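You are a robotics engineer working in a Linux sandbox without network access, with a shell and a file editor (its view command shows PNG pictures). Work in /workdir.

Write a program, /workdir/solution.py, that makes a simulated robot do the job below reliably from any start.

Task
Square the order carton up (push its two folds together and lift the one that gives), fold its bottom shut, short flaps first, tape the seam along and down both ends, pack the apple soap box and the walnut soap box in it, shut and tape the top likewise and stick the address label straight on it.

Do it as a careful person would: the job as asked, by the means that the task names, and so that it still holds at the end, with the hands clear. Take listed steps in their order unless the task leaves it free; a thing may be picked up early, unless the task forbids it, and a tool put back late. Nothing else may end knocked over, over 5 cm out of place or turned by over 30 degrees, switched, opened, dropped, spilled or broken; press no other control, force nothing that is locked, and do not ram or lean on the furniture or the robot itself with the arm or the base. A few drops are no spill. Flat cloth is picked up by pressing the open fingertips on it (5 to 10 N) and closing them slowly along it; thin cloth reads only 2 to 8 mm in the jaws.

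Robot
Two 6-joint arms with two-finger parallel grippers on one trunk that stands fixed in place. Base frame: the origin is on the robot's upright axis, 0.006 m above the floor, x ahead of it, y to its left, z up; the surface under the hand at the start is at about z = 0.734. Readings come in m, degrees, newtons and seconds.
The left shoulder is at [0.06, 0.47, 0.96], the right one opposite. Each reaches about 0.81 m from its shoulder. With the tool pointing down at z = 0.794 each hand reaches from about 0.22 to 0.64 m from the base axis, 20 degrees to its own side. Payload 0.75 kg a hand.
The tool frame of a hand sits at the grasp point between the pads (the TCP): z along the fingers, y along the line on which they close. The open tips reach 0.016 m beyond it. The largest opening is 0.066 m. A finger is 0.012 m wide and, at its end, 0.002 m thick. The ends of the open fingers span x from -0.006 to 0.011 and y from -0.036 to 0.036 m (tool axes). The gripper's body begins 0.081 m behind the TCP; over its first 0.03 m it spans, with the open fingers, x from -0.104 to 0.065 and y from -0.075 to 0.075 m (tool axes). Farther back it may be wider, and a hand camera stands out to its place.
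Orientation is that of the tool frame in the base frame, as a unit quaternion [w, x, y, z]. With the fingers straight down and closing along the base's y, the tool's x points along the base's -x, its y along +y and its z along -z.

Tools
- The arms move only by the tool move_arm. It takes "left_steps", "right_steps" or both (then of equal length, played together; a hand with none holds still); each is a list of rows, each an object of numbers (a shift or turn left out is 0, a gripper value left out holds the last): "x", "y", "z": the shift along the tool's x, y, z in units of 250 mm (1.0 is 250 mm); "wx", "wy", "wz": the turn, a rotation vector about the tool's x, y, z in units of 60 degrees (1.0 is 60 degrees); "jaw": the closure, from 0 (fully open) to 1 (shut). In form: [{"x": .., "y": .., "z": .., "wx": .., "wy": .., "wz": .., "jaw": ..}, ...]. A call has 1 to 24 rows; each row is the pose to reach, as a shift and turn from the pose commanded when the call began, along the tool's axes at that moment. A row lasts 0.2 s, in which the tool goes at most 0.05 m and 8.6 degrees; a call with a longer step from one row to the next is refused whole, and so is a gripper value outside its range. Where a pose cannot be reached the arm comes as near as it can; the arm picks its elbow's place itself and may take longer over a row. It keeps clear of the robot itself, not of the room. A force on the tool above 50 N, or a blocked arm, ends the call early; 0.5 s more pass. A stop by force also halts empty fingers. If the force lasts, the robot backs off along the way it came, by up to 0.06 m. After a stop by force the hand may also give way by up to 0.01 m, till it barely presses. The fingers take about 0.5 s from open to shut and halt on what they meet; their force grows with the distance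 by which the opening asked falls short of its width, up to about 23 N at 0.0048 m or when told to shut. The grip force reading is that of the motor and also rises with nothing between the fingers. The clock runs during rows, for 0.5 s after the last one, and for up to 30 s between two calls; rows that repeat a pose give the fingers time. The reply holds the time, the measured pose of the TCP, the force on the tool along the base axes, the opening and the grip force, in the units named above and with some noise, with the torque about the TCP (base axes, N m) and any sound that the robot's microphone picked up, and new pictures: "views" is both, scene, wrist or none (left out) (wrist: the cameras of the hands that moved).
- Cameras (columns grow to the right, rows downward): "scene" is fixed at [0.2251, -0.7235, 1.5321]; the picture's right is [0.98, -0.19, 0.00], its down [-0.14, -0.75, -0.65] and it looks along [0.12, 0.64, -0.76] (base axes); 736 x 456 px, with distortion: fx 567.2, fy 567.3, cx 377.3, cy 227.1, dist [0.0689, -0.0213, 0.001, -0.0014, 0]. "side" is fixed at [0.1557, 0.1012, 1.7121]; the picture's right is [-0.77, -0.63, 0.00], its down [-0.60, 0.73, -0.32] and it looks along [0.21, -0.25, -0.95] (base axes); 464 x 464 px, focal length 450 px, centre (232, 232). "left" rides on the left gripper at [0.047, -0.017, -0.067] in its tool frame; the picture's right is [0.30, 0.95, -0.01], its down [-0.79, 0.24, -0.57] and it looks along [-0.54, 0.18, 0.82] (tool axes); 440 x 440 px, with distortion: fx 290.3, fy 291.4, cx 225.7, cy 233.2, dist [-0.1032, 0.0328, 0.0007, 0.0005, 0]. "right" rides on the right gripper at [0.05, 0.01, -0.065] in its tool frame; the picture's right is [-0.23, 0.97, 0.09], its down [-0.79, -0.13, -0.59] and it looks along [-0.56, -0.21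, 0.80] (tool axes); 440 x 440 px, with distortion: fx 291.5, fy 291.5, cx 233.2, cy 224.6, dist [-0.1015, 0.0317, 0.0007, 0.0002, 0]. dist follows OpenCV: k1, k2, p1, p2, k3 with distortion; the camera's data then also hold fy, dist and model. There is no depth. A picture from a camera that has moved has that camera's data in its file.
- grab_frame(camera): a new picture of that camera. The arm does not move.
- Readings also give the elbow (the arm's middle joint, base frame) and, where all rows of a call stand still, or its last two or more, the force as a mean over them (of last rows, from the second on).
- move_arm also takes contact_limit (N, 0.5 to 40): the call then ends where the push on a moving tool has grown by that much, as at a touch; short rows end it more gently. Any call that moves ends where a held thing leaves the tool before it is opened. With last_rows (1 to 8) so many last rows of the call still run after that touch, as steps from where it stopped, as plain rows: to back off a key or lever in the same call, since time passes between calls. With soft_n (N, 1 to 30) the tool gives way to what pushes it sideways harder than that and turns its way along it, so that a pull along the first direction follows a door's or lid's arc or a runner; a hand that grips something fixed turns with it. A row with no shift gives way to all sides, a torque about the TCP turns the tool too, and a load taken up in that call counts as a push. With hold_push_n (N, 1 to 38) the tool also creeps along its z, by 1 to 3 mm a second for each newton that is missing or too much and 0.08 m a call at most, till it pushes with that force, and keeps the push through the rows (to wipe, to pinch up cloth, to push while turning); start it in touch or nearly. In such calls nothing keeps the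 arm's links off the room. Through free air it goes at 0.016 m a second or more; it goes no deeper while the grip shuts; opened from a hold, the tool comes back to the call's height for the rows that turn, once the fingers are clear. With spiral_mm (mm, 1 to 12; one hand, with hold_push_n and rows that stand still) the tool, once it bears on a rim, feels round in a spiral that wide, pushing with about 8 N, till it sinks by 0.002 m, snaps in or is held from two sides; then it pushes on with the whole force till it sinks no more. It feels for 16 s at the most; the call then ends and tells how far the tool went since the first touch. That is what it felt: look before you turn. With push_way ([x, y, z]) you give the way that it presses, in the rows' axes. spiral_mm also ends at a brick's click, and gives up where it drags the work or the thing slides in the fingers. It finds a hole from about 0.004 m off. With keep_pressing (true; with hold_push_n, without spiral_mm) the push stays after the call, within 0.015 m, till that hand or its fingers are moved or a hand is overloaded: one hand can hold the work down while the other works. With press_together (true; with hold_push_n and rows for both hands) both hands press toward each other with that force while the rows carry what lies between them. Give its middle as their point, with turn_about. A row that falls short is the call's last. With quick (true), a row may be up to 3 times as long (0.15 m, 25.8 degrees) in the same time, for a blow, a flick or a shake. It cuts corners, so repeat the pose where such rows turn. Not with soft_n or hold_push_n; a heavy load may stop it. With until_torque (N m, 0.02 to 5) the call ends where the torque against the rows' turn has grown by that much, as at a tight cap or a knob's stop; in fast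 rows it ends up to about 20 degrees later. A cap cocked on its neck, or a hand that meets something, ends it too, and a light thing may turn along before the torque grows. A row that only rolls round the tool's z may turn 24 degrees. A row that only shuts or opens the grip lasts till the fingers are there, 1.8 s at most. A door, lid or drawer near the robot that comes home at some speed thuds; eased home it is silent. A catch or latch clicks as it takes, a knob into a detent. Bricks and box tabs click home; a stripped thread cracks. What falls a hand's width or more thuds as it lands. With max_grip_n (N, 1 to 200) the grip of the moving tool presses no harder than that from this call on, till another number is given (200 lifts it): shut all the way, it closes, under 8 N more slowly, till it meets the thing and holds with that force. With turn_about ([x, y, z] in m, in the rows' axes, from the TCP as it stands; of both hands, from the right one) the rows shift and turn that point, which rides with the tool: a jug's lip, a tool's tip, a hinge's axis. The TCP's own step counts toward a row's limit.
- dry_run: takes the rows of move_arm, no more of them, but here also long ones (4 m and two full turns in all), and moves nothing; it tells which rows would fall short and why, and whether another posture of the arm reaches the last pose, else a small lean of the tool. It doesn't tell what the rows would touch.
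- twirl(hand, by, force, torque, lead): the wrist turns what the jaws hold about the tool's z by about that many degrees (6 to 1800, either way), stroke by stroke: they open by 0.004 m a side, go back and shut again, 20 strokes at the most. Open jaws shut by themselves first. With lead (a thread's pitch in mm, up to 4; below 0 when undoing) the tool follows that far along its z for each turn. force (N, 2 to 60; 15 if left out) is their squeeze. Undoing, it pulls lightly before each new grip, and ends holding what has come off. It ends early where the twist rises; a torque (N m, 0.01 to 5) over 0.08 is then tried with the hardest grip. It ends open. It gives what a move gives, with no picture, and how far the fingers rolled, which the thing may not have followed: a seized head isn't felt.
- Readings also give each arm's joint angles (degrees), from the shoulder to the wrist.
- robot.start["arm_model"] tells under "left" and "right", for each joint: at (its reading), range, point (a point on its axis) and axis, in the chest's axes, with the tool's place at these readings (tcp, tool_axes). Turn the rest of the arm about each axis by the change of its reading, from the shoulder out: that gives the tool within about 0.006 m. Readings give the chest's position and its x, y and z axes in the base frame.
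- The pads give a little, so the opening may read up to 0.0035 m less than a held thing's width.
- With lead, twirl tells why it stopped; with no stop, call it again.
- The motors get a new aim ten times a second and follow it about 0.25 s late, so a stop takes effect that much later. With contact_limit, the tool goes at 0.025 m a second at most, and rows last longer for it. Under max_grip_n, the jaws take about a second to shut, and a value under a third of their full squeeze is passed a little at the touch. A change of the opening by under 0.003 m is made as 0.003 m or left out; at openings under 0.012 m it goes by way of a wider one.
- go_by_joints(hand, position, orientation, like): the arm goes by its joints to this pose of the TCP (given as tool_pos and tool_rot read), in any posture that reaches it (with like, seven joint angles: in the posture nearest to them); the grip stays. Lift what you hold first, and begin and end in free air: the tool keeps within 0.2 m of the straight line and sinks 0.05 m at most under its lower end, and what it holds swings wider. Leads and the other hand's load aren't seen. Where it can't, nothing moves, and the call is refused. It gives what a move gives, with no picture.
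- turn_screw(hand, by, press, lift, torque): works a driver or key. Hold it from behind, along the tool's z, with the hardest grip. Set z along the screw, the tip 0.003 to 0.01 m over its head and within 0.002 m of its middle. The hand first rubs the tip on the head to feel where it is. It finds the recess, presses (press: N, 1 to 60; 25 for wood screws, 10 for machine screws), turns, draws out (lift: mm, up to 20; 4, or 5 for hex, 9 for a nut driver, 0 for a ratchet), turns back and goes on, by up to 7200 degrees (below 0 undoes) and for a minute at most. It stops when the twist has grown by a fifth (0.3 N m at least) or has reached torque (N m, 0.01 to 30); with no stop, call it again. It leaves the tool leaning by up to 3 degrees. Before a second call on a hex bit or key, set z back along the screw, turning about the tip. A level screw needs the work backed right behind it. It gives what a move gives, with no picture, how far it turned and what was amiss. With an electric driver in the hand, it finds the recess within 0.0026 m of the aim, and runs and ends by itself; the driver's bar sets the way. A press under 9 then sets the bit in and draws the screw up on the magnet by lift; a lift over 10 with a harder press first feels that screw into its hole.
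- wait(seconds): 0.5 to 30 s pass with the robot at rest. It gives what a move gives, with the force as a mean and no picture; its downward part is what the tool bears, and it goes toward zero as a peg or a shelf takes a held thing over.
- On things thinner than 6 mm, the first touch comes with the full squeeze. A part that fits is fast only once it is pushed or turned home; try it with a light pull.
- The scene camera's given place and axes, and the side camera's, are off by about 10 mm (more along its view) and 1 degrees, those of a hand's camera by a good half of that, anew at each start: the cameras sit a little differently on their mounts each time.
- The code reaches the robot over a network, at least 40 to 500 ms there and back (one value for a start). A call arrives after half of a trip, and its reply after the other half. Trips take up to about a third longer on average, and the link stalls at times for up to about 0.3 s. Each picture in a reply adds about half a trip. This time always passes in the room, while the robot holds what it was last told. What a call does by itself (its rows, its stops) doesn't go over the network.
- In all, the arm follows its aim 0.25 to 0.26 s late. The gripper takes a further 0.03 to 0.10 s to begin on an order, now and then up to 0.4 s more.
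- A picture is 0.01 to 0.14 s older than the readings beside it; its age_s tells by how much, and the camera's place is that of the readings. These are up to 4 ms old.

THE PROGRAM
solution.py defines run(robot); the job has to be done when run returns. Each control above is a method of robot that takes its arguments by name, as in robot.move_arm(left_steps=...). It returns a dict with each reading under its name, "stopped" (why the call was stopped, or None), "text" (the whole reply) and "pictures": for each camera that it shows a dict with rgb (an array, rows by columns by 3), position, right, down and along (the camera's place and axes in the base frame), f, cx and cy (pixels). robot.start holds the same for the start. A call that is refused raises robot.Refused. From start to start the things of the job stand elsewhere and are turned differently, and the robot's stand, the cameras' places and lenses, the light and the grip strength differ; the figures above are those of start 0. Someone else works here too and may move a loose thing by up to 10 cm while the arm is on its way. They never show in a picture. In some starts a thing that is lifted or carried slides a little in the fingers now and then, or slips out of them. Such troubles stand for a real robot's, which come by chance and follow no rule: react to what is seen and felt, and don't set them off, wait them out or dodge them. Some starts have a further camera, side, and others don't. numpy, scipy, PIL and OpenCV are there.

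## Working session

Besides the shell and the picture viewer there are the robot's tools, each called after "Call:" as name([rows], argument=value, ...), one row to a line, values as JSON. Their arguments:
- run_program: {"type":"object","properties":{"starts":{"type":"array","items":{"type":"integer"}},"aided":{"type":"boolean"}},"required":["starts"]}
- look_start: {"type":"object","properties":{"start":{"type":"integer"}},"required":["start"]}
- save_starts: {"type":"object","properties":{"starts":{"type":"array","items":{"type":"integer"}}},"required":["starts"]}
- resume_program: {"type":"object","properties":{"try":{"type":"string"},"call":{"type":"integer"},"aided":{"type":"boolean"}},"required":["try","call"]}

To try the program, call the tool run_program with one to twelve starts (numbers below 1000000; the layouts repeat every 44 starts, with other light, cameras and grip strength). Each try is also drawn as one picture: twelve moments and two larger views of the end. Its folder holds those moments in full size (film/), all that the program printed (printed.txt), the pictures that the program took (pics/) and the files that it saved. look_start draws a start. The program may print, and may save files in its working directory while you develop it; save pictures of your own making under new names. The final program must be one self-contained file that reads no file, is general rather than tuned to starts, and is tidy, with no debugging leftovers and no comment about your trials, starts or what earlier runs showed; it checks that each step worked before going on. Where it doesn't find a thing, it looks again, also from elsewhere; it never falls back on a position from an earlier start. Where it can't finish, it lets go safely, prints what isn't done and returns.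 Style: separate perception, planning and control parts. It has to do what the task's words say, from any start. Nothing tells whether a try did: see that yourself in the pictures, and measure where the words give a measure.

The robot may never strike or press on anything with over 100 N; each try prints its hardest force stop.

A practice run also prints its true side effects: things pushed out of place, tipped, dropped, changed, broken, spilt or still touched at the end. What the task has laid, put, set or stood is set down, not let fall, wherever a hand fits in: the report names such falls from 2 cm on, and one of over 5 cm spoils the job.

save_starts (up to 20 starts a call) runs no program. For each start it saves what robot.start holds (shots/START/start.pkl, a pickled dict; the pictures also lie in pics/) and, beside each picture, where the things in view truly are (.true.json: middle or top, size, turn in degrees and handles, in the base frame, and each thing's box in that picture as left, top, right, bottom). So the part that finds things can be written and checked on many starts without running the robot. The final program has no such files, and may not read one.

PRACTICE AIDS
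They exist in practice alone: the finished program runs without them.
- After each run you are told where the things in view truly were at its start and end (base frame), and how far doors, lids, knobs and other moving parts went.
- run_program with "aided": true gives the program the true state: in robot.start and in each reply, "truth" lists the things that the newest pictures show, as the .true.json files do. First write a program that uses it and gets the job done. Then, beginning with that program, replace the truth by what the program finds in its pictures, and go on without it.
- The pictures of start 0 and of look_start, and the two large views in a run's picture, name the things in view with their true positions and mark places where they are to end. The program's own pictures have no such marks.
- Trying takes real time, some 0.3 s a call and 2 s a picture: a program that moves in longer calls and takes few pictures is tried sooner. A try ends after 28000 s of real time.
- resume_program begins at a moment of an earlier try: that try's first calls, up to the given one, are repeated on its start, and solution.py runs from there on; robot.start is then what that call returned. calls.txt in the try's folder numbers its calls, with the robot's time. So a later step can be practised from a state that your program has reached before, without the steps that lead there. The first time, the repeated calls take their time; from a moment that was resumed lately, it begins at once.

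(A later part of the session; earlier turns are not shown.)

```bash
cd /workdir && cat src/70_control.py
```

```text
# ======================================================================================
# Control
# ======================================================================================

ROW_NAMES, ROW_UNITS = ("x", "y", "z", "wx", "wy", "wz"), np.repeat([0.25, np.pi / 3], 3)


class Arms:
    """Moves the arms along planned paths, making up for the friction and softness of their joints."""

    stuck = ()  # hands and the postures in which their motions have failed

    def __init__(self, robot, models):
        self.robot, self.reading, self.models = robot, robot.start, models
        self.aim = {hand: self.read_pose(hand) for hand in HANDS}  # the pose last commanded
        self.goal = {hand: self.joints(hand) for hand in HANDS}  # the posture that it should bring about
        self.gap = dict.fromkeys(HANDS, OPEN)
        self.force = dict.fromkeys(HANDS, np.zeros(3))
        self.load = dict.fromkeys(HANDS, Boxes())  # what is carried, in the tool's frame, from its heavy middle to its working end
        self.weight = dict.fromkeys(HANDS, 0.0)
        self.sense = dict.fromkeys(HANDS, np.zeros(6))  # which way each joint last moved
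        self.trim = dict.fromkeys(HANDS, np.zeros((2, 6)))  # the lag beyond the model's, for either sense
        self.heard = ""

    def read_pose(self, hand):
        return pose(self.reading[hand + "_tool_pos"], Rotation.from_quat(np.roll(self.reading[hand + "_tool_rot"], -1)).as_matrix())

    def joints(self, hand):
        return np.radians(np.delete(self.reading[hand + "_joint angles"], 2))

    def opening(self, hand):
        return self.reading[hand + "_finger_gap"]

    def flipped(self, hand):
        """Is the wrist bent backward?"""
        return (self.goal[hand] + self.models[hand].offsets)[4] < 0

    def give(self, hand, q, force):
        """How far the joints give when the hand bears its load and pushes with this force."""
        if not len(self.load[hand].half):
            return self.models[hand].give(q, force)
        middle, end = self.load[hand].T[[0, -1], :3, 3]
        return self.models[hand].give(q, self.weight[hand] * UP, middle) + self.models[hand].give(q, force, end)

    def posture(self, hand):
        """The joint readings, less what the joints give unseen under load."""
        return self.joints(hand) - FLEX * self.give(hand, self.joints(hand), self.force[hand])

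    def pose(self, hand):
        """Where the tool truly is."""
        return self.models[hand].forward(self.posture(hand))

    def target(self, hand):
        """Where the tool is meant to be."""
        return self.models[hand].forward(self.goal[hand])

    def spread(self, dimensions=3):
        """How much farther apart the hands are than they are meant to be, in space or seen from above."""
        return np.subtract(*(np.linalg.norm((T("left") - T("right"))[:dimensions, 3]) for T in (self.pose, self.target)))

    def boxes(self, hand):
        return self.models[hand].boxes(self.joints(hand), self.opening(hand), load=self.load[hand])

    def free(self, hand):
        return not len(self.load[hand].half) and not self.force[hand].any()

    def astray(self, hand):
        """Is the arm far from the posture that is meant?"""
        return effort(self.pose(hand), self.target(hand), 0.09, 25) > 1 or self.joints(hand)[4] * self.goal[hand][4] < -0.02

    def restate(self, hand):
        """Command the aim outright, if the robot will have it, so that the rows that follow count from a known pose."""
        T, like = self.aim[hand], np.insert(np.degrees(self.goal[hand]), 2, 0)
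        try:
            self.reading = self.robot.go_by_joints(hand=hand, position=T[:3, 3].tolist(), like=like.tolist(),
                                                   orientation=np.roll(Rotation.from_matrix(T[:3, :3]).as_quat(), 1).tolist())
        except self.robot.Refused:
            return False
        return True

    def command(self, hand, q, force, sense):
        """The pose to command so that the arm takes the posture q while the fingertips push with the force."""
        model = self.models[hand]
        trim = (self.trim[hand] * (1 + np.outer([-1, 1], sense))).sum(0) / 2
        q = np.clip(q + (1 + FLEX) * self.give(hand, q, force) - model.lag(q, sense) - trim, *(LIMITS + [0.01, -0.01]).T)
        return Arm(hand).forward(np.maximum(q, [-9, -9, 0.36, -9, -9, -9]))

    def follow(self, tracks, **options):
        """Play a track of (posture, opening, force) for each of the given hands."""
        hands, rows = list(tracks), []
        last = [(self.aim[hand], self.goal[hand], self.sense[hand]) for hand in hands]
        for states in zip(*tracks.values()):
            senses = [np.clip(sense + (q - goal) / 0.003, -1, 1) for (q, _, _), (_, goal, sense) in zip(states, last)]
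            aims = np.array([self.command(hand, q, force, sense) for hand, (q, _, force), sense in zip(hands, states, senses)])
            rows.append((aims, states, senses))
            last = [(aim, q, sense) for aim, (q, _, _), sense in zip(aims, states, senses)]
        while rows:
            before = [np.array([self.aim[hand] for hand in hands])] + [row[0] for row in rows]
            rows = [(aims, *row[1:]) for start, row in zip(before, rows) for aims in steps(start, row[0], 0.049, 8.5)]
            rows = rows[self.send(hands, rows[:24], **options):]

    def send(self, hands, rows, **call):
        """One call of move_arm; gives how many of the rows were played."""
        for k, hand in enumerate(hands):
            moves = twist(inverse(self.aim[hand]) @ np.array([aims[k] for aims, _, _ in rows])) / ROW_UNITS
            call[hand + "_steps"] = [dict(zip(ROW_NAMES, move), jaw=float(np.clip(1 - states[k][1] / OPEN, 0, 1)))
                                     for move, (_, states, _) in zip(moves.tolist(), rows)]
        self.reading = self.robot.move_arm(**call)
        self.heard += str(self.reading.get("heard"))
        stopped, cut_short = self.reading["stopped"], re.search(r"(?:stopped in|the arm can:) row (\d+)", self.reading["text"])
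        played = min(max(int(cut_short.group(1)), 1), len(rows)) if cut_short else len(rows)
        for hand, aim, state, sense in zip(hands, *rows[played - 1]):
            self.aim[hand], self.sense[hand] = self.read_pose(hand) if stopped else aim, sense
            self.goal[hand], self.gap[hand], self.force[hand] = state
        if stopped:
            trouble = stopped if "left the tool" not in stopped or any(len(self.load[hand].half) for hand in hands) else None
        elif cut_short:  # where the wrist is straight, rows can get stuck, but the joints can go on
            D("! short", [self.goal[hand][4] for hand in hands])  #D
            passed = any(abs(self.goal[hand][4]) < 0.3 for hand in hands) and all(self.restate(hand) for hand in hands)
            trouble = None if passed else "a pose is out of reach"
        else:
            trouble = "an arm is not where it should be" if any(self.astray(hand) for hand in hands) else None
        if trouble:
            for hand in hands:
                self.stuck += ((hand, self.joints(hand)),) * ("left the tool" not in trouble)
                self.aim[hand], self.goal[hand], self.force[hand] = self.read_pose(hand), self.joints(hand), np.zeros(3)
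            raise Trouble(trouble)
        return played - bool(stopped)

    def travel(self, hand, path, gap, speeds):
        """Go along a path in joint space, each stretch at its share of the full speed, starting and ending softly."""
        T = Arm(hand).forward(path)
        work = np.maximum(effort(T[:-1], T[1:], 0.044, 7.7), np.degrees(abs(np.diff(path, axis=0))).max(1) / 12) / speeds
        count = int(work.sum()) + 3
        pace = np.minimum(np.minimum(np.arange(count) + 1, count - np.arange(count)), 3)
        marks = np.cumsum(pace) / pace.sum() * work.sum()
        rows = np.transpose([np.interp(marks, np.r_[0, np.cumsum(work)], joint) for joint in path.T])
        self.trim[hand] = self.trim[hand] * (count < 5)
        gaps = np.where(joint_distance(rows, path[-1]) <= joint_distance(rows, path[0]) + 0.01, gap, self.gap[hand])
        self.follow({hand: [(q, opening, np.zeros(3)) for q, opening in zip(rows, gaps)]})

    def play(self, motion, *phases, back=False):
        """Play a motion, or some phases of it, from where the hands are."""
        tracks = {hand: [] for hand in motion.hands}
        T, force, gap = (np.array([now(hand) for hand in motion.hands]) for now in (self.target, self.force.get, self.gap.get))
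        for key in motion.keys[::-1 if back else 1]:
            if key.phase in phases or not phases:
                way = steps(T, key.T, key.step, key.turn, key.rows)
                for part, poses in zip(np.arange(1, len(way) + 1) / len(way), way):
                    for hand, at, push, opening in zip(motion.hands, poses, force + part * (key.force - force),
                                                       gap + part * (key.gap - gap)):
                        q = self.models[hand].backward(at, self.flipped(hand))
                        if headroom(q) < -3:
                            raise Trouble(f"the {hand} arm doesn't reach")
                        tracks[hand].append((q, opening, push))
                T, force, gap = key.T, key.force, key.gap
        self.follow(tracks)

    def here(self, hands, **how):
        """A motion that begins where the hands are."""
        hands = (hands,) if isinstance(hands, str) else hands
        return Motion(hands, *([now(hand) for hand in hands] for now in (self.target, self.gap.get)),
                      force=[self.force[hand] for hand in hands], **how)

    def true_up(self, hands, tolerance=0.0012):
        """In free air: correct the command till the joints read as they should."""
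        for _ in range(3):
            astray = [hand for hand in hands if effort(self.pose(hand), self.target(hand), tolerance, 1) > 1]
            for hand in astray:
                off, sense = np.clip(self.posture(hand) - self.goal[hand], -0.07, 0.07), self.sense[hand]
                self.trim[hand] = self.trim[hand] + off * np.clip(1 + 0.6 * np.outer([-1, 1], sense), 0, 1)
                self.sense[hand] = np.where(abs(off) > 0.002, -np.sign(off), sense)
            if astray:
                self.follow({hand: [(self.goal[hand], self.gap[hand], self.force[hand])] for hand in astray})

    def catch_up(self, hands):
        """Aim as much farther on as the table's drag has held the hands back."""
        wanted = np.array([self.target(hand) for hand in hands])
        for _ in range(2):
            self.play(self.here(hands).by((wanted - [self.pose(hand) for hand in hands])[:, :3, 3] * [1, 1, 0], step=0.008))

    def start(self, motion):
        """From close by, come exactly to where a motion begins."""
        self.play(Motion(motion.hands, motion.keys[0].T, motion.keys[0].gap))
        self.true_up(motion.hands)

    def grip(self, hand, force=200):
        self.follow({hand: [(self.goal[hand], 0.0, self.force[hand])] * 6}, max_grip_n=force)

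    def carry(self, hand, load, weight):
        self.load[hand], self.weight[hand] = load, weight

    def release(self, hand, gap=OPEN):
        self.load[hand] = Boxes()
        self.follow({hand: [(self.goal[hand], gap, self.force[hand])] * 3}, max_grip_n=200)

    def wait(self, seconds):
        self.reading = self.robot.wait(seconds=seconds)
```

```bash
cd /workdir && grep -n -B14 -A6 "doesn't reach" runs/128_start2240/dbg.txt | cut -c1-220 | head -120; cat dev/harness.py | head -120
```

```text
1-0 0s ===== 0 find the things
2-45 97s   see carton {'x': 0.439, 'y': -0.143, 'yaw': -85.4, 'table': 0.741} agr [(0.85, 297), (0.9, 283), (0.84, 237), (0.78, 245), (0.83, 228), (0.77, 267), (0.85, 236), (0.82, 233), (0.84, 179), (0.83, 154), (0.87, 1
3-45 97s casts [-0.198 -0.296  5.271] {'scene': array([-0.047,  0.011, -0.012], dtype=float32), 'right': array([ 0.047, -0.039, -0.012], dtype=float32), 'left': array([ 0.051, -0.006,  0.127], dtype=float32), 'side': arr
4-59 136s   see leaflet {'x': 0.779, 'y': -0.22, 'yaw': -81.2, 'table': 0.741} agr [(0.68, 120), (0.65, 103), (0.0, 0), (0.55, 10), (0.88, 19)] res 0.66
5-59 136s   see feeder {'x': 0.588, 'y': 0.145, 'yaw': -73.8, 'table': 0.741} agr [(0.79, 175), (0.8, 166), (0.51, 97), (0.58, 90), (0.0, 0)] res 0.96 err [-2.  3.  3.] 0.2
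6-59 136s   see gun {'x': 0.412, 'y': -0.483, 'yaw': -36.0, 'table': 0.741} agr [(0.7, 73), (0.77, 165), (0.0, 0), (0.0, 0), (0.7, 147)] res 0.66 err [-3.  4.  3.] 1.0
7-59 136s   see apple {'x': 0.441, 'y': 0.24, 'yaw': -29.2, 'table': 0.741} agr [(0.77, 96), (0.76, 80), (0.88, 52), (0.68, 74), (0.0, 0)] res 0.84 err [-4.  1.  3.] 0.8
8-59 136s   see walnut {'x': 0.326, 'y': 0.031, 'yaw': -57.4, 'table': 0.741} agr [(0.77, 96), (0.72, 96), (0.63, 96), (0.68, 68), (0.0, 0)] res 0.76 err [-3.  2.  3.] 0.6
9-59 136s edge [1.    0.21  0.017 0.   ]
10-59 136s CK 1
11-59 136s ===== 1 make room
12-59 136s plan [np.float64(1.223142386635724), np.float64(1.83172349540594), np.float64(1.8257104692959043)] [ 0.38  -0.123] -87.0
13-59 136s move the apple {'hand': 'left', 'side': 1, 'lean': 0, 'height': 0.008, 'tilt': 0, 'turn': 0, 'along': 0} 0.547
14-63 170s   see apple {'x': 0.442, 'y': 0.241, 'yaw': -32.4, 'table': 0.739} agr [(0.66, 82), (0.79, 39), (0.55, 67)] res 0.79 err [-3.  2.  1.] -2.4
15:63 170s TROUBLE Trouble("the left arm doesn't reach") ['make_room', 'tidy', 'shift', 'reach', 'start', 'play']
16-65 170s   >>   ('order ca', [0.44, -0.145, 0.74], -86.0, 0)
17-70 177s   see carton {'x': 0.437, 'y': -0.142, 'yaw': -85.5, 'table': 0.739} agr [(0.77, 287), (0.85, 283)] res 1.00
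18-72 177s   see feeder {'x': 0.586, 'y': 0.143, 'yaw': -73.4, 'table': 0.739} agr [(0.86, 175), (0.82, 166)] res 1.00 err [-4.  1.  1.] 0.6
19-74 177s   see gun {'x': 0.413, 'y': -0.481, 'yaw': -36.9, 'table': 0.739} agr [(0.79, 76), (0.78, 165)] res 0.82 err [-2.  6.  1.] 0.1
20-76 177s   see walnut {'x': 0.327, 'y': 0.029, 'yaw': -57.2, 'table': 0.739} agr [(0.79, 96), (0.72, 96)] res 0.74 err [-2.  0.  1.] 0.8
21-78 177s   see apple {'x': 0.442, 'y': 0.243, 'yaw': -28.8, 'table': 0.739} agr [(0.76, 96), (0.76, 80)] res 0.78 err [-3.  4.  1.] 1.2
22-78 177s move the apple {'hand': 'left', 'side': 1, 'lean': 0, 'height': 0.008, 'tilt': 0, 'turn': 0, 'along': 0} 0.544
23-82 186s   see apple {'x': 0.442, 'y': 0.241, 'yaw': -31.7, 'table': 0.739} agr [(0.68, 82), (0.78, 40), (0.62, 67)] res 0.79 err [-3.  2.  1.] -1.7
24:82 186s TROUBLE Trouble("the left arm doesn't reach") ['recover', 'tidy', 'shift', 'reach', 'start', 'play']
25-84 186s   >>  
26-89 194s   see carton {'x': 0.437, 'y': -0.142, 'yaw': -85.3, 'table': 0.739, 'flap1': 5.0, 'flap3': 0.0, 'flap0': 0.0, 'flap2': 2.5} agr [(0.74, 304), (0.84, 302)] res 1.00
27-91 194s   see feeder {'x': 0.587, 'y': 0.143, 'yaw': -73.5, 'table': 0.739} agr [(0.85, 175), (0.82, 166)] res 1.00 err [-3.  1.  1.] 0.5
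28-93 194s   see gun {'x': 0.413, 'y': -0.481, 'yaw': -36.9, 'table': 0.739} agr [(0.76, 76), (0.76, 165)] res 0.81 err [-2.  6.  1.] 0.1
29-95 194s   see walnut {'x': 0.327, 'y': 0.032, 'yaw': -57.2, 'table': 0.739} agr [(0.78, 96), (0.72, 96)] res 0.75 err [-2.  3.  1.] 0.8
30-97 194s   see apple {'x': 0.441, 'y': 0.241, 'yaw': -28.7, 'table': 0.739} agr [(0.77, 96), (0.79, 80)] res 0.79 err [-4.  2.  1.] 1.3
31-97 194s move the apple {'hand': 'left', 'side': 1, 'lean': 0, 'height': 0.008, 'tilt': 0, 'turn': 0, 'along': 0} 0.547
32-101 203s   see apple {'x': 0.442, 'y': 0.241, 'yaw': -32.1, 'table': 0.739} agr [(0.65, 83), (0.79, 40), (0.57, 67)] res 0.78 err [-3.  2.  1.] -2.1
33:101 203s TROUBLE Trouble("the left arm doesn't reach") ['recover', 'tidy', 'shift', 'reach', 'start', 'play']
34-103 203s   >>  
35-108 211s   see carton {'x': 0.437, 'y': -0.141, 'yaw': -85.3, 'table': 0.739, 'flap1': 5.0, 'flap3': 0.0, 'flap0': 0.0, 'flap2': 2.5} agr [(0.73, 305), (0.83, 302)] res 1.00
36-110 211s   see feeder {'x': 0.586, 'y': 0.143, 'yaw': -73.4, 'table': 0.739} agr [(0.85, 175), (0.81, 166)] res 1.00 err [-4.  1.  1.] 0.6
37-112 211s   see gun {'x': 0.413, 'y': -0.481, 'yaw': -37.0, 'table': 0.739} agr [(0.78, 76), (0.77, 165)] res 0.81 err [-2.  6.  1.] 0.0
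38-114 211s   see walnut {'x': 0.327, 'y': 0.03, 'yaw': -57.3, 'table': 0.739} agr [(0.82, 96), (0.76, 96)] res 0.74 err [-2.  1.  1.] 0.7
39-116 211s   see apple {'x': 0.442, 'y': 0.242, 'yaw': -28.8, 'table': 0.739} agr [(0.76, 96), (0.78, 80)] res 0.78 err [-3.  3.  1.] 1.2


# ---- dev harness ----
import pickle, sys, types, traceback, time, glob, os
np.set_printoptions(precision=3, suppress=True, linewidth=200)
_m = types.ModuleType('sol'); sys.modules['sol'] = _m
for _k, _v in list(globals().items()):
    if isinstance(_v, type) and _v.__module__ == Worker.__module__ or _k == 'Worker': setattr(_m, _k, _v)
for _v in list(vars(_m).values()):
    if isinstance(_v, type): _v.__module__ = 'sol'
class Proxy:
    def __init__(s, r): s.r = r; s.start = r.start; s.Refused = r.Refused; s.n = 0; s.truth = {}; s.fresh = set(); s.note(r.start); s.job = None; s.log = open('log.pkl', 'wb'); s.nv = 0
    def note(s, r):
        for t in r.get('truth') or []: n = t['name'].replace('order carton ', ''); s.truth[n] = t; s.fresh.add(n)
    def __getattr__(s, name):
        def call(**k):
            s.n += 1; r = getattr(s.r, name)(**k)
            if name != 'grab_frame': s.fresh = set()
            s.note(r); a = s.job.arms
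            if name == 'grab_frame':
                c = k['camera']; pic = dict(r['pictures'][c]); pic['rgb'] = cv2.imencode('.png', pic['rgb'], [cv2.IMWRITE_PNG_COMPRESSION, 1])[1]
                e = dict(n=s.n, cam=c, pic=pic, truth=r.get('truth'), read={k: v for k, v in a.reading.items() if k not in ('pictures', 'text', 'truth')}, force=dict(a.force), things={n: (type(t).__name__, vars(t)) for n, t in s.job.things.items()}, cal=s.job.calibration.x, seats=getattr(s.job.calibration, 'seats', None), cams=s.job.calibration.cameras)
            else:
                e = dict(n=s.n, call=name, read={k: v for k, v in r.items() if k not in ('pictures', 'truth')}, hands=[h for h in HANDS if h + '_steps' in k])
                if r.get('stopped') or r.get('heard'): D('!', r.get('stopped') or '', r.get('heard') or '')
            pickle.dump(e, s.log); s.log.flush()
            return r
        return call
_dbg = None
def D(*a):
    _dbg.write('%d %.0fs ' % (PX.n, PX.job.arms.reading['clock']) + ' '.join(str(np.round(x, 3) if isinstance(x, float) else x) for x in a) + '\n'); _dbg.flush()
def TR(tag=''):
    T = PX.truth; S = sorted(PX.fresh)
    D('  >>', tag, ' '.join(''.join(w[0] for w in n.replace('back', 'K').split()) + '=%.0f' % T[n]['now'] for n in S if abs(T[n].get('now', 0)) > 2 and n not in ('back wall', 'right wall')), *[(n[:8], T[n]['centre'], T[n].get('yaw'), T[n].get('tilt')) for n in SHOW if n in S])
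def ST(*hands):
    a = PX.job.arms
    for h in hands or HANDS: D('  ', h[0], a.pose(h)[:3, 3], 'err', ((a.pose(h) - a.target(h))[:3, 3] * 1e3).round(), '%.0fdeg' % effort(a.pose(h), a.target(h), 9, 1), 'F', a.reading[h + '_wrist_force'], 'gap', a.opening(h))
def DRAW(tag, views, *things):
    ims = []
    for v in views:
        im = v.rgb.copy(); im[~v.clear, 2] = im[~v.clear, 2] // 2 + 70; P = np.vstack([t.outline().points[v.sees(t.outline(), t.solids())] for t in things]); u = v.project(P)
        u = u if len(u) else np.zeros((1, 2)); lo, hi = np.clip(u.min(0) - 25, 0, v.size - 60).astype(int), np.clip(u.max(0) + 25, 60, v.size).astype(int); sc = 500 / (hi - lo).max()
        im = cv2.warpAffine(im, np.array([[sc, 0, -sc * lo[0]], [0, sc, -sc * lo[1]]]), (500, 500), flags=cv2.INTER_CUBIC)
        for p in (u - lo) * sc:
            if abs(p).max() < 3000: cv2.circle(im, tuple((p * 8).astype(int)), 7, (0, 255, 0), -1, cv2.LINE_AA, 3)
        cv2.putText(im, '%d %s' % (PX.n, tag), (3, 15), 0, .5, (255, 255, 255)); ims.append(im)
    cv2.imwrite('d%03d_%s.jpg' % (PX.n, tag), np.hstack(ims)[:, :, ::-1])
TRUE = {'carton': 'order carton', 'feeder': 'label feeder', 'gun': 'red tape gun', 'apple': 'apple soap box', 'walnut': 'walnut soap box', 'label': 'address label'}
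def CMP(name, t, views):
    g = PX.truth.get(TRUE.get(name)); o = ''
    if g and (TRUE[name] in PX.fresh or name == 'feeder'):
        C = t.solids().T[[0, 2], :3, 3] if name == 'carton' else [t.place + UP * g['size'][2] / 2]
        o = ('err', min(((c - g['centre']) * 1e3 for c in C), key=np.linalg.norm).round(), '%.1f' % wrap(t.yaw - g['yaw'], 180))
    D('  see', name, {k: round(float(v), 3 if k in 'xytable' else 1) for k, v in vars(t).items() if np.isscalar(v)}, 'agr', [(round(float(a), 2), int(n)) for a, n in (agreement(t, [v]) for v in views)], 'res %.2f' % resemblance(t, views), *o); DRAW(name, views, t)
def CK(tag):
    j = PX.job; keep = j.robot; j.robot = j.arms.robot = None; views = vars(j).pop('views', None)
    pickle.dump((PX.n, STEP[0], j), open('ck_%s.pkl' % tag, 'wb')); j.robot = j.arms.robot = keep; D('CK', tag)
    if views is not None: j.views = views
SHOW = ['order carton']; STEP = [0]; TRIES = 6; NOSIDE = {2229, 2230, 2231, 2232}
def run(robot):
    global PX, _dbg
    PX = Proxy(robot)
    if int(os.getcwd().split('_start')[-1]) in NOSIDE: PX.start = dict(PX.start, pictures={k: v for k, v in PX.start['pictures'].items() if k != 'side'})
    _dbg = open('dbg.txt', 'w'); first = 0; t0 = time.process_time()
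    if robot.start['clock'] > 0:
        PX.n, first, job = pickle.load(open(RESUME.replace('@', os.getcwd().split('_start')[-1]), 'rb')); job.robot = job.arms.robot = PX
        assert abs(job.arms.reading['clock'] - robot.start['clock']) < 40, (job.arms.reading['clock'], robot.start['clock'])
        if 'left_tool_pos' in robot.start: job.arms.reading = robot.start
    else: job = Job(PX)
    PX.job = job; STEP[0] = first
    try:
        for k, (words, step) in list(enumerate(job.steps()))[first:LAST]:
            STEP[0] = k; D('=====', k, words)
            for attempt in range(TRIES):
                try:
                    if attempt: job.recover(); CK('%dr%d' % (k, attempt))
                    step(); break
                except (Trouble, robot.Refused) as e:
                    if attempt == TRIES - 1: raise
                    D('TROUBLE', repr(e), [l.name for l in traceback.extract_tb(e.__traceback__)][1:]); print('step', k, repr(e)[:100]); job.look(); TR()
            STEP[0] = k + 1; CK(str(k + 1))
        if 'experiment' in globals(): experiment(job)
    except Exception as e:
        D(traceback.format_exc()); print('FAILED in step', STEP[0], repr(e)[:150])
    import resource; print('clock %.0f calls %d cpu %.0f MB %d' % (job.arms.reading['clock'], PX.n, time.process_time() - t0, resource.getrusage(0).ru_maxrss / 1024))
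def STEPWISE(job, motion, *phases, every=1, cams=('scene',)):
    keys = [k for k in motion.keys if k.phase in phases or not phases]
    for i in range(0, len(keys), every):
        m = copy.copy(motion); m.keys = keys[i:i + every]; job.arms.play(m); ST(*motion.hands); [job.view(c) for c in cams]; TR()
```

```bash
cd /workdir && cat src/68_places.py
```

```text
# ======================================================================================
# Planning: where things are to be
# ======================================================================================

LOOSE = ("gun", *Soap.tints)
WORK_AREA = Boxes.spanning((0.2, 0.54, -0.27, 0.15, 0, 0.19), (0.2, 0.48, -0.38, 0.23, 0, 0.04))


def room_from(thing, zones):
    return min(thing.solids().clearance(zone, 0.07).min() for zone in zones)


def squaring_places(planner, carton):
    """Places for the flat carton, the most promising first."""
    needs = Boxes.spanning((-0.2, -0.11, -0.08, 0.03, 0, 0.1), (0.26, 0.35, -0.04, 0.04, 0, 0.15), (-0.13, 0.26, -0.13, 0.13, 0, 0.15))
    goals = [carton.changed(x=x, y=y, yaw=yaw)
             for x, y, yaw in product(np.arange(0.3, 0.5, 0.02), np.arange(-0.26, 0.05, 0.02), (-87, -78))]
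    T, furniture = np.array([goal.T for goal in goals]), planner.furniture(["carton"])
    costs = sum(weight * (0.02 - needs[k:k + 1].at(T).clearance(furniture, 0.02)) for k, weight in enumerate((15, 40, 60)))
    costs += 25 * np.maximum(np.linalg.norm((T @ [-LENGTH / 2, 0, 0, 1])[:, :2] - Arm("left").shoulder[:2], axis=1) - 0.6, 0)
    costs += [3 * apart(goal, carton) + 0.5 * softness(goal) + 200 * max(0.07 - planner.on_table(goal.walls()[:, :3, 3]), 0)
              for goal in goals]
    return [carton] + [goals[k] for k in np.argsort(costs)[:50]]


def can_stand_up(planner, carton, shift=0.0):
    """Can the carton be stood up when it lies squared, and so much farther to the left?"""
    lying = carton.moved(-shift * carton.T[:3, 0]).changed(corner=carton.corner if carton.corner > 60 else 85)
    goals = [Carton(lying.x, lying.y + far, lying.yaw + 180 + turn, lying.table) for far, turn in ((0, 0), (0.04, 5))]
    return bool(planner.best_on("carton", lying, goal=goals, **STANDING_UP))


def shoving_plan(planner, carton):
    """A motion that brings the lying carton to where it can be stood up, if there is one."""
    for far in sorted(np.arange(-0.07, 0.22, 0.02), key=abs):
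        if all(can_stand_up(planner, carton, far + off) for off in (-0.01, 0.01)):
            hand, spot = "right" if far > 0 else "left", (np.sign(far) * (LENGTH / 2 + 0.008), 0, 0.04)
            motion = planner.best_on("carton", carton, hand=[hand], spot=[spot], way=[-far * carton.T[:3, 0]], gap=[OPEN], **SHOVING)
            if motion:
                return motion
    return None


def nudging_plan(planner, feeder):
    """Where the feeder leaves no room for packing: a motion that pushes it back a little by its corner."""
    corner = (0.051, -0.041, 0.028)
    if room_from(Carton(0.32, -0.04, 95, feeder.table), [feeder.solids()]) < 0.008:
        way = 0.032 * level(feeder.place - apply(feeder.T, corner))
        return planner.best_on("feeder", feeder, hand=HANDS, spot=[corner], way=[way], gap=[0.022], **SHOVING)
    return None


def squaring_plan(planner, carton):
    """The motions that slide the flat carton to a good place, if need be, and square it up there. Where one slide
    doesn't do, it is just a slide or a shove toward such a place."""
    def slide(goal):
        return planner.best_on("carton", carton, goal=[goal], **SLIDING_FLAT)

    def afterward(goal):
        """The cost of standing the carton up, which squaring will have drawn some centimetres to the right."""
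        return next((cost for cost, shifts in ((0, (-0.06, -0.025)), (0.8, (-0.01, 0.01)), (1.5, (0.04, 0.06)), (3, (-0.07, -0.05)))
                     if all(can_stand_up(planner, goal, shift) for shift in shifts)), 6)

    plans, good, as_good_as_there = {}, [], 0.011 * bool(planner.best_on("carton", carton, **SQUARING))
    for goal in squaring_places(planner, carton):
        motions = [planner.best_on("carton", goal.moved(off * Y), **SQUARING) for off in (-0.004, 0.012)]
        if all(motions) and apart(goal, carton) > as_good_as_there:
            good.append(goal)
            motions.insert(0, slide(goal))
        if all(motions):
            plans[motions[-2].cost + motions[-1].cost + 1.6 * (goal in good) + afterward(goal.moved(0 * X, -3))] = motions
        if len(good) == 16 or min(plans, default=np.inf) < (6.4, 8, 8, 11)[min(len(good), 3)]:
            break
    if plans:
        return plans[min(plans)]
    for part, goal in product((0.5, 0.25), good[:4]):
        motion = slide(carton.moved(part * (goal.place - carton.place), part * (goal.yaw - carton.yaw)))
        if motion:
            return [motion]
    hand = "right" if carton.y < -0.15 else "left"
    spot = apply(inverse(carton.T), carton.sides()[HANDS.index(hand)]) * (1.04, 0, 0) + 0.004 * UP
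    shoves = planner.options("carton", carton, hand=[hand], spot=[spot], way=[0.07 * Arm(hand).sign * Y], gap=[OPEN], **SHOVING)
    return [planner.choose("get the carton to where it can be squared up", shoves, ("carton", *HANDS))]


def well_placed(planner, name, thing, zones, margin):
    """Is a loose thing clear of the zones and the work area, and can it be taken from there when it is needed?"""
    area = WORK_AREA.at(pose([thing.table * UP]))
    taking = dict(TAKING_GUN, lean=[42]) if name == "gun" else TAKING_SOAP
    return room_from(thing, (area, *zones)) > margin and bool(planner.keeping_clear(area[:1]).best_on(name, thing, margin, **taking))


def free_places(planner, name):
    """Places on the table for a loose thing, the nearest first."""
    thing, furniture = planner.things[name], planner.furniture([name])
    if name == "gun":
        places = [thing.moved(by, turn) for *by, turn in product(spread(0.12, 0.02), np.arange(-0.16, 0.03, 0.02), spread(30, 15))]
    else:
        places = [thing.changed(x=x, y=y, yaw=thing.yaw + turn)
                  for x, y, turn in product(np.arange(0.28, 0.58, 0.04), np.arange(0.07, 0.4, 0.04), spread(90, 45))]
    for place in sorted(places, key=partial(apart, thing)):
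        if room_from(place, [furniture]) > 0.025 and planner.on_table(apply(place.T, place.hold)) > 0.055:
            yield place.changed(cost=2 * apart(thing, place))


def close_to(thing):
    places = [thing.moved(by, turn) for *by, turn in product(spread(0.015, 0.015), spread(0.015, 0.015), spread(10, 10))]
    return [place.changed(cost=30 * apart(thing, place)) for place in places]


def moving_plan(planner, name, goals):
    """A motion that brings a loose thing to one of the goals, if there is one. The tape gun stays on the table."""
    thing, goals, skill = planner.things[name], list(goals), MOVING_GUN if name == "gun" else MOVING_SOAP
    for hand in skill["hand"]:
        grasps = planner.feasible(planner.options(name, thing, **dict(skill, hand=[hand], goal=[thing])), (name, *HANDS))
        for grasp in sorted(grasps, key=lambda grasp: grasp.cost)[:6]:
            choices = dict(only(grasp.choice), goal=goals, height=skill["height"] + [0.045, 0.09] * (name != "gun"))
            motion = planner.best_on(name, thing, make=moving, **choices)
            if motion:
                return motion
    return None


def tidying_plans(planner, zones):
    """Gives names of loose things that are not well placed, with motions, or None, that would help: first those that
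    bring them to a good place, then those that bring, push or drag them to where the left hand can get at them."""
    def in_the_open(soap):
        return planner.best_on(name, soap, 0.012, goal=[soap], **MOVING_SOAP_PLAINLY)

    def within_reach(soap):
        return planner.best_on(name, soap, 0.008, goal=[soap], **dict(MOVING_SOAP, hand=["left"]))

    astray = [name for name, thing in planner.things.items() if name in LOOSE and not well_placed(planner, name, thing, zones, 0.01)]
    soaps = {name: planner.things[name] for name in astray if name != "gun"}
    for margin, name in product((0.024, 0.014), sorted(astray, key=lambda name: -planner.things[name].y)):
        good = list(islice((place for place in free_places(planner, name) if well_placed(planner, name, place, zones, margin)), 48))
        yield name, moving_plan(planner, name, good[::1 + len(good) // 17])
    for name, soap in soaps.items():
        nearer = (place for place in free_places(planner, name) if (place.place - soap.place) @ heading(140) > 0.05)
        yield name, moving_plan(planner, name, islice(filter(in_the_open, nearer), 16))
    for handy, (skill, step), (name, soap) in product((in_the_open, within_reach), ((PUSHING, 90), (DRAGGING, 15)), soaps.items()):
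        goals = (soap.moved(far * heading(soap.yaw + way)) for far in (0.03, 0.06, 0.1, 0.15) for way in range(0, 360, step))
        motions = (planner.best_on(name, soap, goal=[goal], **skill) for goal in goals if planner.on_table(goal.place) > 0.04)
        if not handy(soap):
            yield name, next((motion for motion in motions if motion and handy(motion.choice["goal"])), None)


def flipped(carton):
    return carton.erect().changed(below=90.0, corner=180 - carton.corner)


def flipping_in_place(carton, **how):
    return handling(carton, goal=flipped(carton), **how)


class Station:
    """A place for the carton at which certain motions can be done. It lies round about x, y and the seam's azimuth."""

    def __init__(self, x, y, azimuth, *skills):
        self.usual, self.skills = np.array([x, y, azimuth]), skills

    def cost(self, planner, carton, skills=None):
        planner, total = planner.given(carton=carton), 0.0
        for skill in skills or self.skills:
            name = "feeder" if skill is TAKING_LABEL else "carton"
            motion = planner.best_on(name, planner.things[name], **skill)
            if not motion:
                return np.inf
            total += motion.cost
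        return total

    def find(self, planner, carton, after, way):
        """The best place to which the carton can be brought this way, or else one part of the way to it; after is its
        shape from then on."""
        offsets = np.array(list(product(spread(0.1, 0.025), spread(0.1, 0.025), spread(16, 8))))
        now, furniture = np.r_[carton.middle[:2, 3], azimuth(seam_of(carton)[1])], planner.furniture(["carton"])

        def goal(k, part=1.0):
            return after.changed(**dict(zip(("x", "y", "yaw"), now + part * (self.usual + offsets[k] - now))))

        @lru_cache(None)
        def roughly(k):
            there = goal(k)
            room, inside = there.solids().clearance(furniture, 0.05), planner.on_table(there.walls()[:, :3, 3])
            cost = np.linalg.norm(offsets[k] / (0.06, 0.04, 14)) + 30 * (0.05 - room) + 60 * max(0.025 - inside, 0)
            return np.inf if room < 0.012 or inside < -0.025 else cost

        @lru_cache(None)
        def closely(k):
            cost = roughly(k) + (roughly(k) < np.inf and 0.5 * self.cost(planner, goal(k)))
            os.environ.get("WHY") and D("  station", goal(k).place[:2], goal(k).yaw, cost, WHYST(self, planner, carton, goal(k), way))  #D
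            return cost

        for part in (1.0, 0.6, 0.3, 0.0):
            places = (k for k in sorted(range(len(offsets)), key=roughly) if closely(k) < np.inf)
            costs = ((closely(k) + 0.5 * self.cost(planner, carton, [dict(way, goal=[goal(k, part)])]), k) for k in places)
            found = list(islice((entry for entry in costs if entry[0] < np.inf), 3))
            if found:
                return goal(min(found)[1], part)
        raise Trouble("no place to work on the carton")


FOLDING_STATION = Station(0.39, -0.05, 112, FOLDING[SHORT])
TAPING_STATION = Station(0.42, -0.095, 138, dict(TAPING, held=[HeldGun(49)], first=[90], last=[28]), HOLDING_ASTRIDE, HOLDING_ASIDE)
SHUTTING_STATION = Station(*TAPING_STATION.usual, *TAPING_STATION.skills, *(FOLDING[flap,] for flap in LONG))
FLIPPING_STATION = Station(0.39, -0.055, 100, dict(LIFTING, make=flipping_in_place, turn=(180, -180)))
PACKING_STATION = Station(0.37, -0.02, 108, *(dict(PACKING, hand=["left"], slot=[slot]) for slot in (-1, 1)))
LABEL_STATION = Station(0.38, -0.13, 140, TAKING_LABEL, *(dict(LAYING_LABEL, grip=[label_grip(-50, roll)]) for roll in (1, -1)))
```

```bash
cd /workdir && sed -n 1,75p src/65_skills.py; cat src/20_robot.py; cat dev/p.sh; sed -n 1,60p dev/lib.py
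```

```text
# ======================================================================================
# Planning: the motions of the job
# ======================================================================================

def tool_at(point, R, aside=0.0):
    """The tool's pose when the point lies at its fingertips, so far aside along its y."""
    return pose(point - R @ [0, aside, TIP], R)


def leaning(toward, degrees):
    """The direction of fingers that point down while the hand leans this way."""
    return -UP * cos(degrees) - toward * sin(degrees)


def backed(T, distance):
    return T @ pose(-distance * UP)


def moving(thing, hand, side, lean, goal, height, tilt=0, turn=0, along=0.0):
    """The fingers take a soap box, or the tape gun's handle, across its width, so far along from the usual place.

    The hand leans toward its shoulder; it may also tilt across, and stand turned against the thing, which then gives way.
    Phases: down to it; over to the goal; up again.
    """
    ahead, across = (axis * np.sign(axis @ (Arm(hand).shoulder - thing.place)) for axis in thing.T[:3, :2].T)
    spot = apply(thing.T, thing.hold) + along * ahead
    grasp, twisted = tool_at(spot, axes(leaning(ahead, lean) - across * sin(tilt), side * across)), about(spot, UP, turn)
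    there, pull = goal.T @ inverse(thing.T) @ grasp, thing.drag * unit(goal.place - thing.place + 1e-9)
    cost = goal.cost + 0.005 * abs(lean) + 0.05 * (abs(tilt) + abs(turn)) + 15 * abs(along) + 15 * height
    motion = Motion(hand, shifted(twisted @ grasp, 0.05 * UP), thing.gap, thing.solids(), cost=cost)
    motion.breadth = thing.breadth
    motion.to(twisted @ grasp, work=thing.solids().at(twisted), step=0.012).then()
    motion.by(height * UP, gap=0, force=pull, step=0.012, carry=True)
    motion.to(shifted(there, height * UP), step=0.008 if thing.drag else 0.02, carry=True).to(there, force=0, step=0.008, carry=True)
    return motion.then().by(0.05 * UP, gap=thing.gap)


MOVING_GUN = dict(make=moving, hand=["right"], side=(1, -1), lean=(0, 15, 30, -15), tilt=(0, -10), height=[0.002])
MOVING_SOAP_PLAINLY = dict(make=moving, hand=["left"], side=(1, -1), lean=(0, 20, 35), height=[0.008])
MOVING_SOAP = dict(MOVING_SOAP_PLAINLY, hand=HANDS, lean=(0, 20, 35, 50, -25), tilt=(0, 10, -10, -20), turn=(0, 15, -15),
                   along=(0, 0.022, -0.022))


def dragging(soap, hand, lean, swing, roll, goal):
    """Shut fingertips press on a soap box and draw it along the table to the goal. Phases: down; draw; off."""
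    spot = soap.place + soap.size[2] * UP
    toward = rotation(UP, swing) @ level(Arm(hand).shoulder - spot)
    touch = tool_at(spot, axes(leaning(toward, lean), roll * toward))
    motion = Motion(hand, shifted(touch, 0.04 * UP), 0, soap.solids(), cost=0.005 * abs(lean))
    motion.by(-0.03 * UP, step=0.012).then().to(touch, step=0.005).to(force=2 * unit(goal.place - soap.place) - 8 * UP, rows=4)
    return motion.by(goal.place - soap.place, step=0.008, carry=True).then().to(force=0, rows=5).by(0.05 * UP)


DRAGGING = dict(make=dragging, hand=HANDS, lean=(-25, 0, 25, 48), swing=(0, 60, -60), roll=(1, -1))


def sliding(carton, styles, along, goal):
    """The outer pads take the carton between them by its sides, and bring it to the goal just clear of the table, on
    which a fingertip would jam.

    A hand's style is its lean outward, its tilt along the side and its roll. Phases: down beside it; over; off.
    """
    flat, spots = isinstance(carton, LyingCarton), dict(zip(HANDS, carton.sides() + along * carton.T[:3, 1]))
    leftward, above = seam_of(carton)[1], 0.05 if flat else 0.022 + (carton.solids().corners() - spots["left"])[..., 2].max()
    touch, outward, cost = [], np.outer([-Arm(hand).sign for hand in styles], leftward), goal.cost + 3 * abs(along)
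    for (hand, (lean, tilt, roll)), out in zip(styles.items(), outward):
        R = rotation(out * cos(lean) - UP * sin(lean) if flat else out, Arm(hand).sign * tilt) @ axes(leaning(out, lean), roll * out)
        touch.append(tool_at(spots[hand] + 0.004 * abs(sin(tilt)) * UP, R, roll * OPEN / 2))
        cost += (0.06 if flat and hand == "right" else 0.01) * (lean - 16) + 0.015 * abs(tilt)
    move, squeeze = goal.T @ inverse(carton.T), 6 if flat else 8
    motion = Motion(styles, shifted(touch, (0.009 if flat else 0.013) * outward + above * UP), OPEN, carton.solids(), cost=cost)
    motion.by((0.004 - above) * UP, step=0.01).then().by(-0.004 * UP, rows=2).to(shifted(touch, 0.008 * flat * leftward), rows=5)
    motion.to(force=-squeeze * outward, rows=4).by(0.012 * UP, step=0.003)


# ======================================================================================
# The robot's model
# ======================================================================================

HANDS = ("left", "right")
OTHER = {"left": "right", "right": "left"}
LIMITS = np.radians([[-175, 175], [-104, 70], [2, 178], [-175, 175], [-105, 126], [-175, 175]])
STIFFNESS = np.array([68.0, 220, 200, 30, 50, 6])  # N m / rad
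FLEX = 0.15  # the joints give by so much more than their readings show
UPPER_ARM, FOREARM, HAND_LENGTH = np.array([0.06, 0, 0.3]), 0.3, 0.2
TIP = 0.0145  # how far the fingertips reach beyond the TCP
OPEN = 0.066

LINK_BOXES = (Boxes.spanning((-0.02, 0.02, -0.045, 0.045, 0.08, 0.31), (0, 0.085, -0.055, 0.055, 0.275, 0.325)),
              Boxes.spanning((-0.022, 0.022, -0.05, 0.05, -0.02, 0.07), (-0.022, 0.022, -0.022, 0.022, 0.07, 0.2)),
              Boxes.spanning((-0.038, 0.02, -0.032, 0.032, -0.1, 0.018)),
              Boxes.spanning((-0.038, 0.02, -0.026, 0.026, 0, 0.07)))
HAND_BOXES = Boxes.spanning((-0.037, 0.017, -0.018, 0.018, -0.145, -0.1),  # motor
                            (-0.017, 0.024, -0.075, 0.075, -0.107, -0.081),  # rail
                            (-0.114, -0.062, -0.022, 0.022, -0.145, -0.1),  # block on the back
                            (-0.07, -0.03, -0.015, 0.015, -0.143, -0.12),  # its bracket
                            (0.024, 0.065, -0.028, 0.028, -0.09, -0.055))  # camera
FINGER_BOXES = Boxes.spanning((-0.03, 0.03, 0.01, 0.036, -0.081, -0.04), (-0.023, 0.023, 0.006, 0.025, -0.04, -0.022),
                              (-0.016, 0.016, 0.003, 0.016, -0.022, -0.004), (-0.009, 0.009, 0, 0.006, -0.004, TIP))
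STAND = Boxes.spanning((-0.3, 0.195, -0.58, 0.58, 0.795, 0.835), (-0.3, -0.17, -0.05, 0.05, 0.83, 1.7),
                       (-0.05, 0.14, 0.405, 0.535, 0.83, 0.95), (-0.05, 0.14, -0.535, -0.405, 0.83, 0.95))


def finger_boxes(gap, tips=True):
    finger = FINGER_BOXES[:4 if tips else 2].at(pose(np.multiply.outer(gap, Y / 2)))
    return finger + finger.at(np.diag([-1.0, -1, 1, 1]))


def finger_wedges(gap):
    """The corners of a snug hull round each finger, in the tool's frame."""
    return np.array([[(x * wide + 0.0015, s * (gap / 2 + y), z) for wide, ys, z in
                      ((0.0055, (-0.002, 0.005), TIP + 0.003), (0.036, (0.005, 0.04), -0.055)) for x in (-1, 1) for y in ys]
                     for s in (-1, 1)])


class Arm:
    """Kinematics of one arm in terms of its joint readings, corrected by what calibration has found."""

    def __init__(self, hand):
        self.hand, self.sign = hand, 1 if hand == "right" else -1
        self.shoulder = np.array([0.06, -0.47 * self.sign, 0.96])
        self.base, self.offsets = pose(self.shoulder), np.zeros(6)

    def links(self, q):
        """Frames of upper arm, forearm, rolled forearm, wrist and tool for joint readings q (..., 6)."""
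        q = q + self.offsets
        waist = spin(2, self.sign * q[..., 0])
        upper, fore = waist @ spin(1, q[..., 1]), waist @ spin(1, q[..., 1] + q[..., 2])
        elbow = upper @ UPPER_ARM
        wrist = elbow + FOREARM * fore[..., 2]
        rolled = fore @ spin(2, self.sign * q[..., 3])
        bent = rolled @ spin(1, q[..., 4])
        tool = bent @ spin(2, self.sign * q[..., 5])
        places = np.stack([0 * elbow, elbow, wrist, wrist, wrist + HAND_LENGTH * tool[..., 2]], -2)
        return self.base @ pose(places, np.stack([upper, fore, rolled, bent, tool], -3))

    def forward(self, q):
        return self.links(q)[..., 4, :, :]

    def backward(self, T, flipped=False):
        """Joint readings for tool poses T (..., 4, 4), with the wrist bent one way or the other; NaN out of reach."""
        T = inverse(self.base) @ T
        s, g, R = self.sign, -1 if flipped else 1, T[..., :3, :3]
        d = T[..., :3, 3] - HAND_LENGTH * R[..., 2]
        waist, out, upper = np.arctan2(d[..., 1], d[..., 0]), np.hypot(d[..., 0], d[..., 1]), np.linalg.norm(UPPER_ARM)
        c = (out ** 2 + d[..., 2] ** 2 - upper ** 2 - FOREARM ** 2) / (2 * upper * FOREARM)
        elbow = np.arccos(np.where(abs(c) <= 1, c, np.nan))
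        slope = np.arctan2(out, d[..., 2]) - np.arctan2(FOREARM * np.sin(elbow), upper + FOREARM * c)
        shoulder = slope - np.arctan2(UPPER_ARM[0], UPPER_ARM[2])
        M = np.swapaxes(spin(2, waist) @ spin(1, slope + elbow), -1, -2) @ R
        wrist = (s * np.arctan2(g * M[..., 1, 2], g * M[..., 0, 2]), g * np.arccos(np.clip(M[..., 2, 2], -1, 1)),
                 s * np.arctan2(g * M[..., 2, 1], -g * M[..., 2, 0]))
        return np.stack([s * waist, shoulder, slope + elbow - shoulder, *wrist], -1) - self.offsets

    def give(self, q, force, at=(0, 0, TIP)):
        """How far the soft joints give under a force (base axes) on a point of the tool."""
        F = self.links(q)
        point = F[..., 4, :3, :] @ [*at, 1]
        directions = np.stack([np.broadcast_to(self.sign * UP, point.shape), F[..., 0, :3, 1], F[..., 0, :3, 1],
                               self.sign * F[..., 1, :3, 2], F[..., 2, :3, 1], self.sign * F[..., 4, :3, 2]], -2)
        levers = point[..., None, :] - F[..., :3, 3][..., [0, 0, 1, 2, 2, 2], :]
        return (np.cross(levers, np.asarray(force, float)[..., None, :]) * directions).sum(-1) / STIFFNESS

    def lag(self, q, sense):
        """How far the joints come to rest from their command, when they last moved in this sense (-1 to 1)."""
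        out = (self.links(q)[[1, 2, 4], :3, 3] - self.shoulder) @ heading(self.sign * np.degrees(q[0]))
        shoulder, elbow = out @ [8.4, 9.3, 3.5], out @ [-12.8, 9.3, 3.5]  # moments of the arm's weight
        friction = np.array([0.15, 0.25 + 0.07 * abs(shoulder), 0.2 + 0.08 * abs(elbow), 0.4, 0.3, 0.3])
        return np.radians([0, 0.16 * shoulder, 0.085 * elbow, 0, 0, 0] - sense * friction)

    def boxes(self, q, gap, tips=True, load=Boxes()):
        """The arm as boxes; load is what it carries, in the tool's frame."""
        F = self.links(q)
        boxes = (HAND_BOXES + finger_boxes(gap, tips) + load).at(F[..., 4, :, :])
        for i, link in enumerate(LINK_BOXES):
            boxes = boxes + link.at(F[..., i, :, :])
        return boxes
#!/bin/bash
cd /workdir/dev && python -c "from lib import *; exec(sys.stdin.read())"
import os; os.environ["OMP_NUM_THREADS"]=os.environ["OPENBLAS_NUM_THREADS"]="1"
import sys,glob; sys.path.insert(0,'/workdir/dev')
import pickle,json,time
from u import truth,start
for f in sorted(glob.glob(os.environ.get('SRC','/workdir/src')+'/*.py')): exec(compile(open(f).read(),f,'exec'))
np.set_printoptions(precision=4, suppress=True, linewidth=220)
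def out(n,im): cv2.imwrite('/workdir/pics/'+n+'.png',im[:,:,::-1])
def mkview(cam,pic,rd): return View(cam,pic,{h:np.radians(np.delete(rd[h+'_joint angles'],2)) for h in HANDS},{h:rd[h+'_finger_gap'] for h in HANDS})
def dots(v,*sets,sc=2):
    im=cv2.resize(v.rgb,None,fx=sc,fy=sc,interpolation=cv2.INTER_CUBIC); m=cv2.resize((~v.clear).astype(np.uint8),im.shape[1::-1],interpolation=cv2.INTER_NEAREST)>0; im[m,2]=im[m,2]//2+90
    for P,col in zip(sets,((0,255,0),(0,128,255),(255,255,0))):
        for u in v.project(P):
            if abs(u).max()<3000: cv2.circle(im,tuple((((u+.5)*sc-.5)*8).astype(int)),9,col,-1,cv2.LINE_AA,3)
    return im
def grid(ims,cols,n='m'):
    h=max(i.shape[0] for i in ims); w=max(i.shape[1] for i in ims); W=np.zeros((h*((len(ims)+cols-1)//cols),w*cols,3),np.uint8)
    for k,i in enumerate(ims): W[h*(k//cols):h*(k//cols)+i.shape[0],w*(k%cols):w*(k%cols)+i.shape[1]]=i
    out(n,W)
def readlog(run):
    L=[]
    with open(glob.glob(f'/workdir/runs/{run}*/log.pkl')[0] if '_' not in str(run) else f'/workdir/runs/{run}/log.pkl','rb') as f:
        while True:
            try: L.append(pickle.load(f))
            except EOFError: return L
def logview(e,x=None):
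    cal=Calibration(e['cams']); cal.seats=e.get('seats') or cal.seats; cal.adopt(e['cal'] if x is None else x); v=mkview(e['cam'],dict(e['pic'],rgb=cv2.imdecode(e['pic']['rgb'],1)),e['read']); v.n=e['n']
    v.truth={t['name'].replace('order carton ',''):t for t in e['truth'] or []}; v.cal=cal; v.things={}; v.force=e['force']
    for n,(c,d) in e['things'].items(): t=v.things[n]=object.__new__(globals()[c]); vars(t).update(d)
    return cal.prepare(v)
def logviews(run,a=0,b=9999): return [logview(e) for e in readlog(run) if 'cam' in e and a<=e['n']<=b]
def over(v,*things,size=400,pad=25):
    im=v.rgb.copy(); im[~v.clear,2]=im[~v.clear,2]//2+70; P=np.vstack([t.outline().points[v.sees(t.outline(),t.solids())] for t in things]); u=v.project(P)
    lo,hi=np.clip(u.min(0)-pad,0,v.size-60).astype(int),np.clip(u.max(0)+pad,60,v.size).astype(int); sc=size/(hi-lo).max()
    im=cv2.warpAffine(im,np.array([[sc,0,-sc*lo[0]],[0,sc,-sc*lo[1]]]),(size,size),flags=cv2.INTER_CUBIC)
    for p in (u-lo)*sc:
        if abs(p).max()<3000: cv2.circle(im,tuple((p*8).astype(int)),7,(0,255,0),-1,cv2.LINE_AA,3)
    return im
import types; sys.modules['sol']=sys.modules[__name__]
exec(open('/workdir/dev/why.py').read())
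def D(*a): print(*a)
def loadck(p): return pickle.load(open(glob.glob('/workdir/runs/'+p.replace('/','*/ck_')+'.pkl')[0],'rb'))[2]
def state(s,k=None):
    import mock,__main__; __main__.MJob=mock.MJob
    return pickle.load(open(f'/tmp/mock_{s}_{k}.pkl' if k else f'/tmp/fail_{s}.pkl','rb'))
def truegun(t,guess):
    from scipy.optimize import least_squares
    H=np.array([-.0935,-.0173,0.]); c=np.array(t['centre']); h=np.array(t['handles'][0])
    def res(r):
        R=guess[:3,:3]@Rotation.from_rotvec(r).as_matrix()
        return np.r_[(c+R@H-h)*1e3/.4,(np.degrees(np.arccos(R[2,2]))-t.get('tilt',0))/.3,np.hypot(*R[:2,0])*wrap(azimuth(R[:,0])-t['yaw'])/.3,r]
    R=guess[:3,:3]@Rotation.from_rotvec(least_squares(res,np.zeros(3)).x).as_matrix()
    return pose(c-R@[0,0,.029],R)
```

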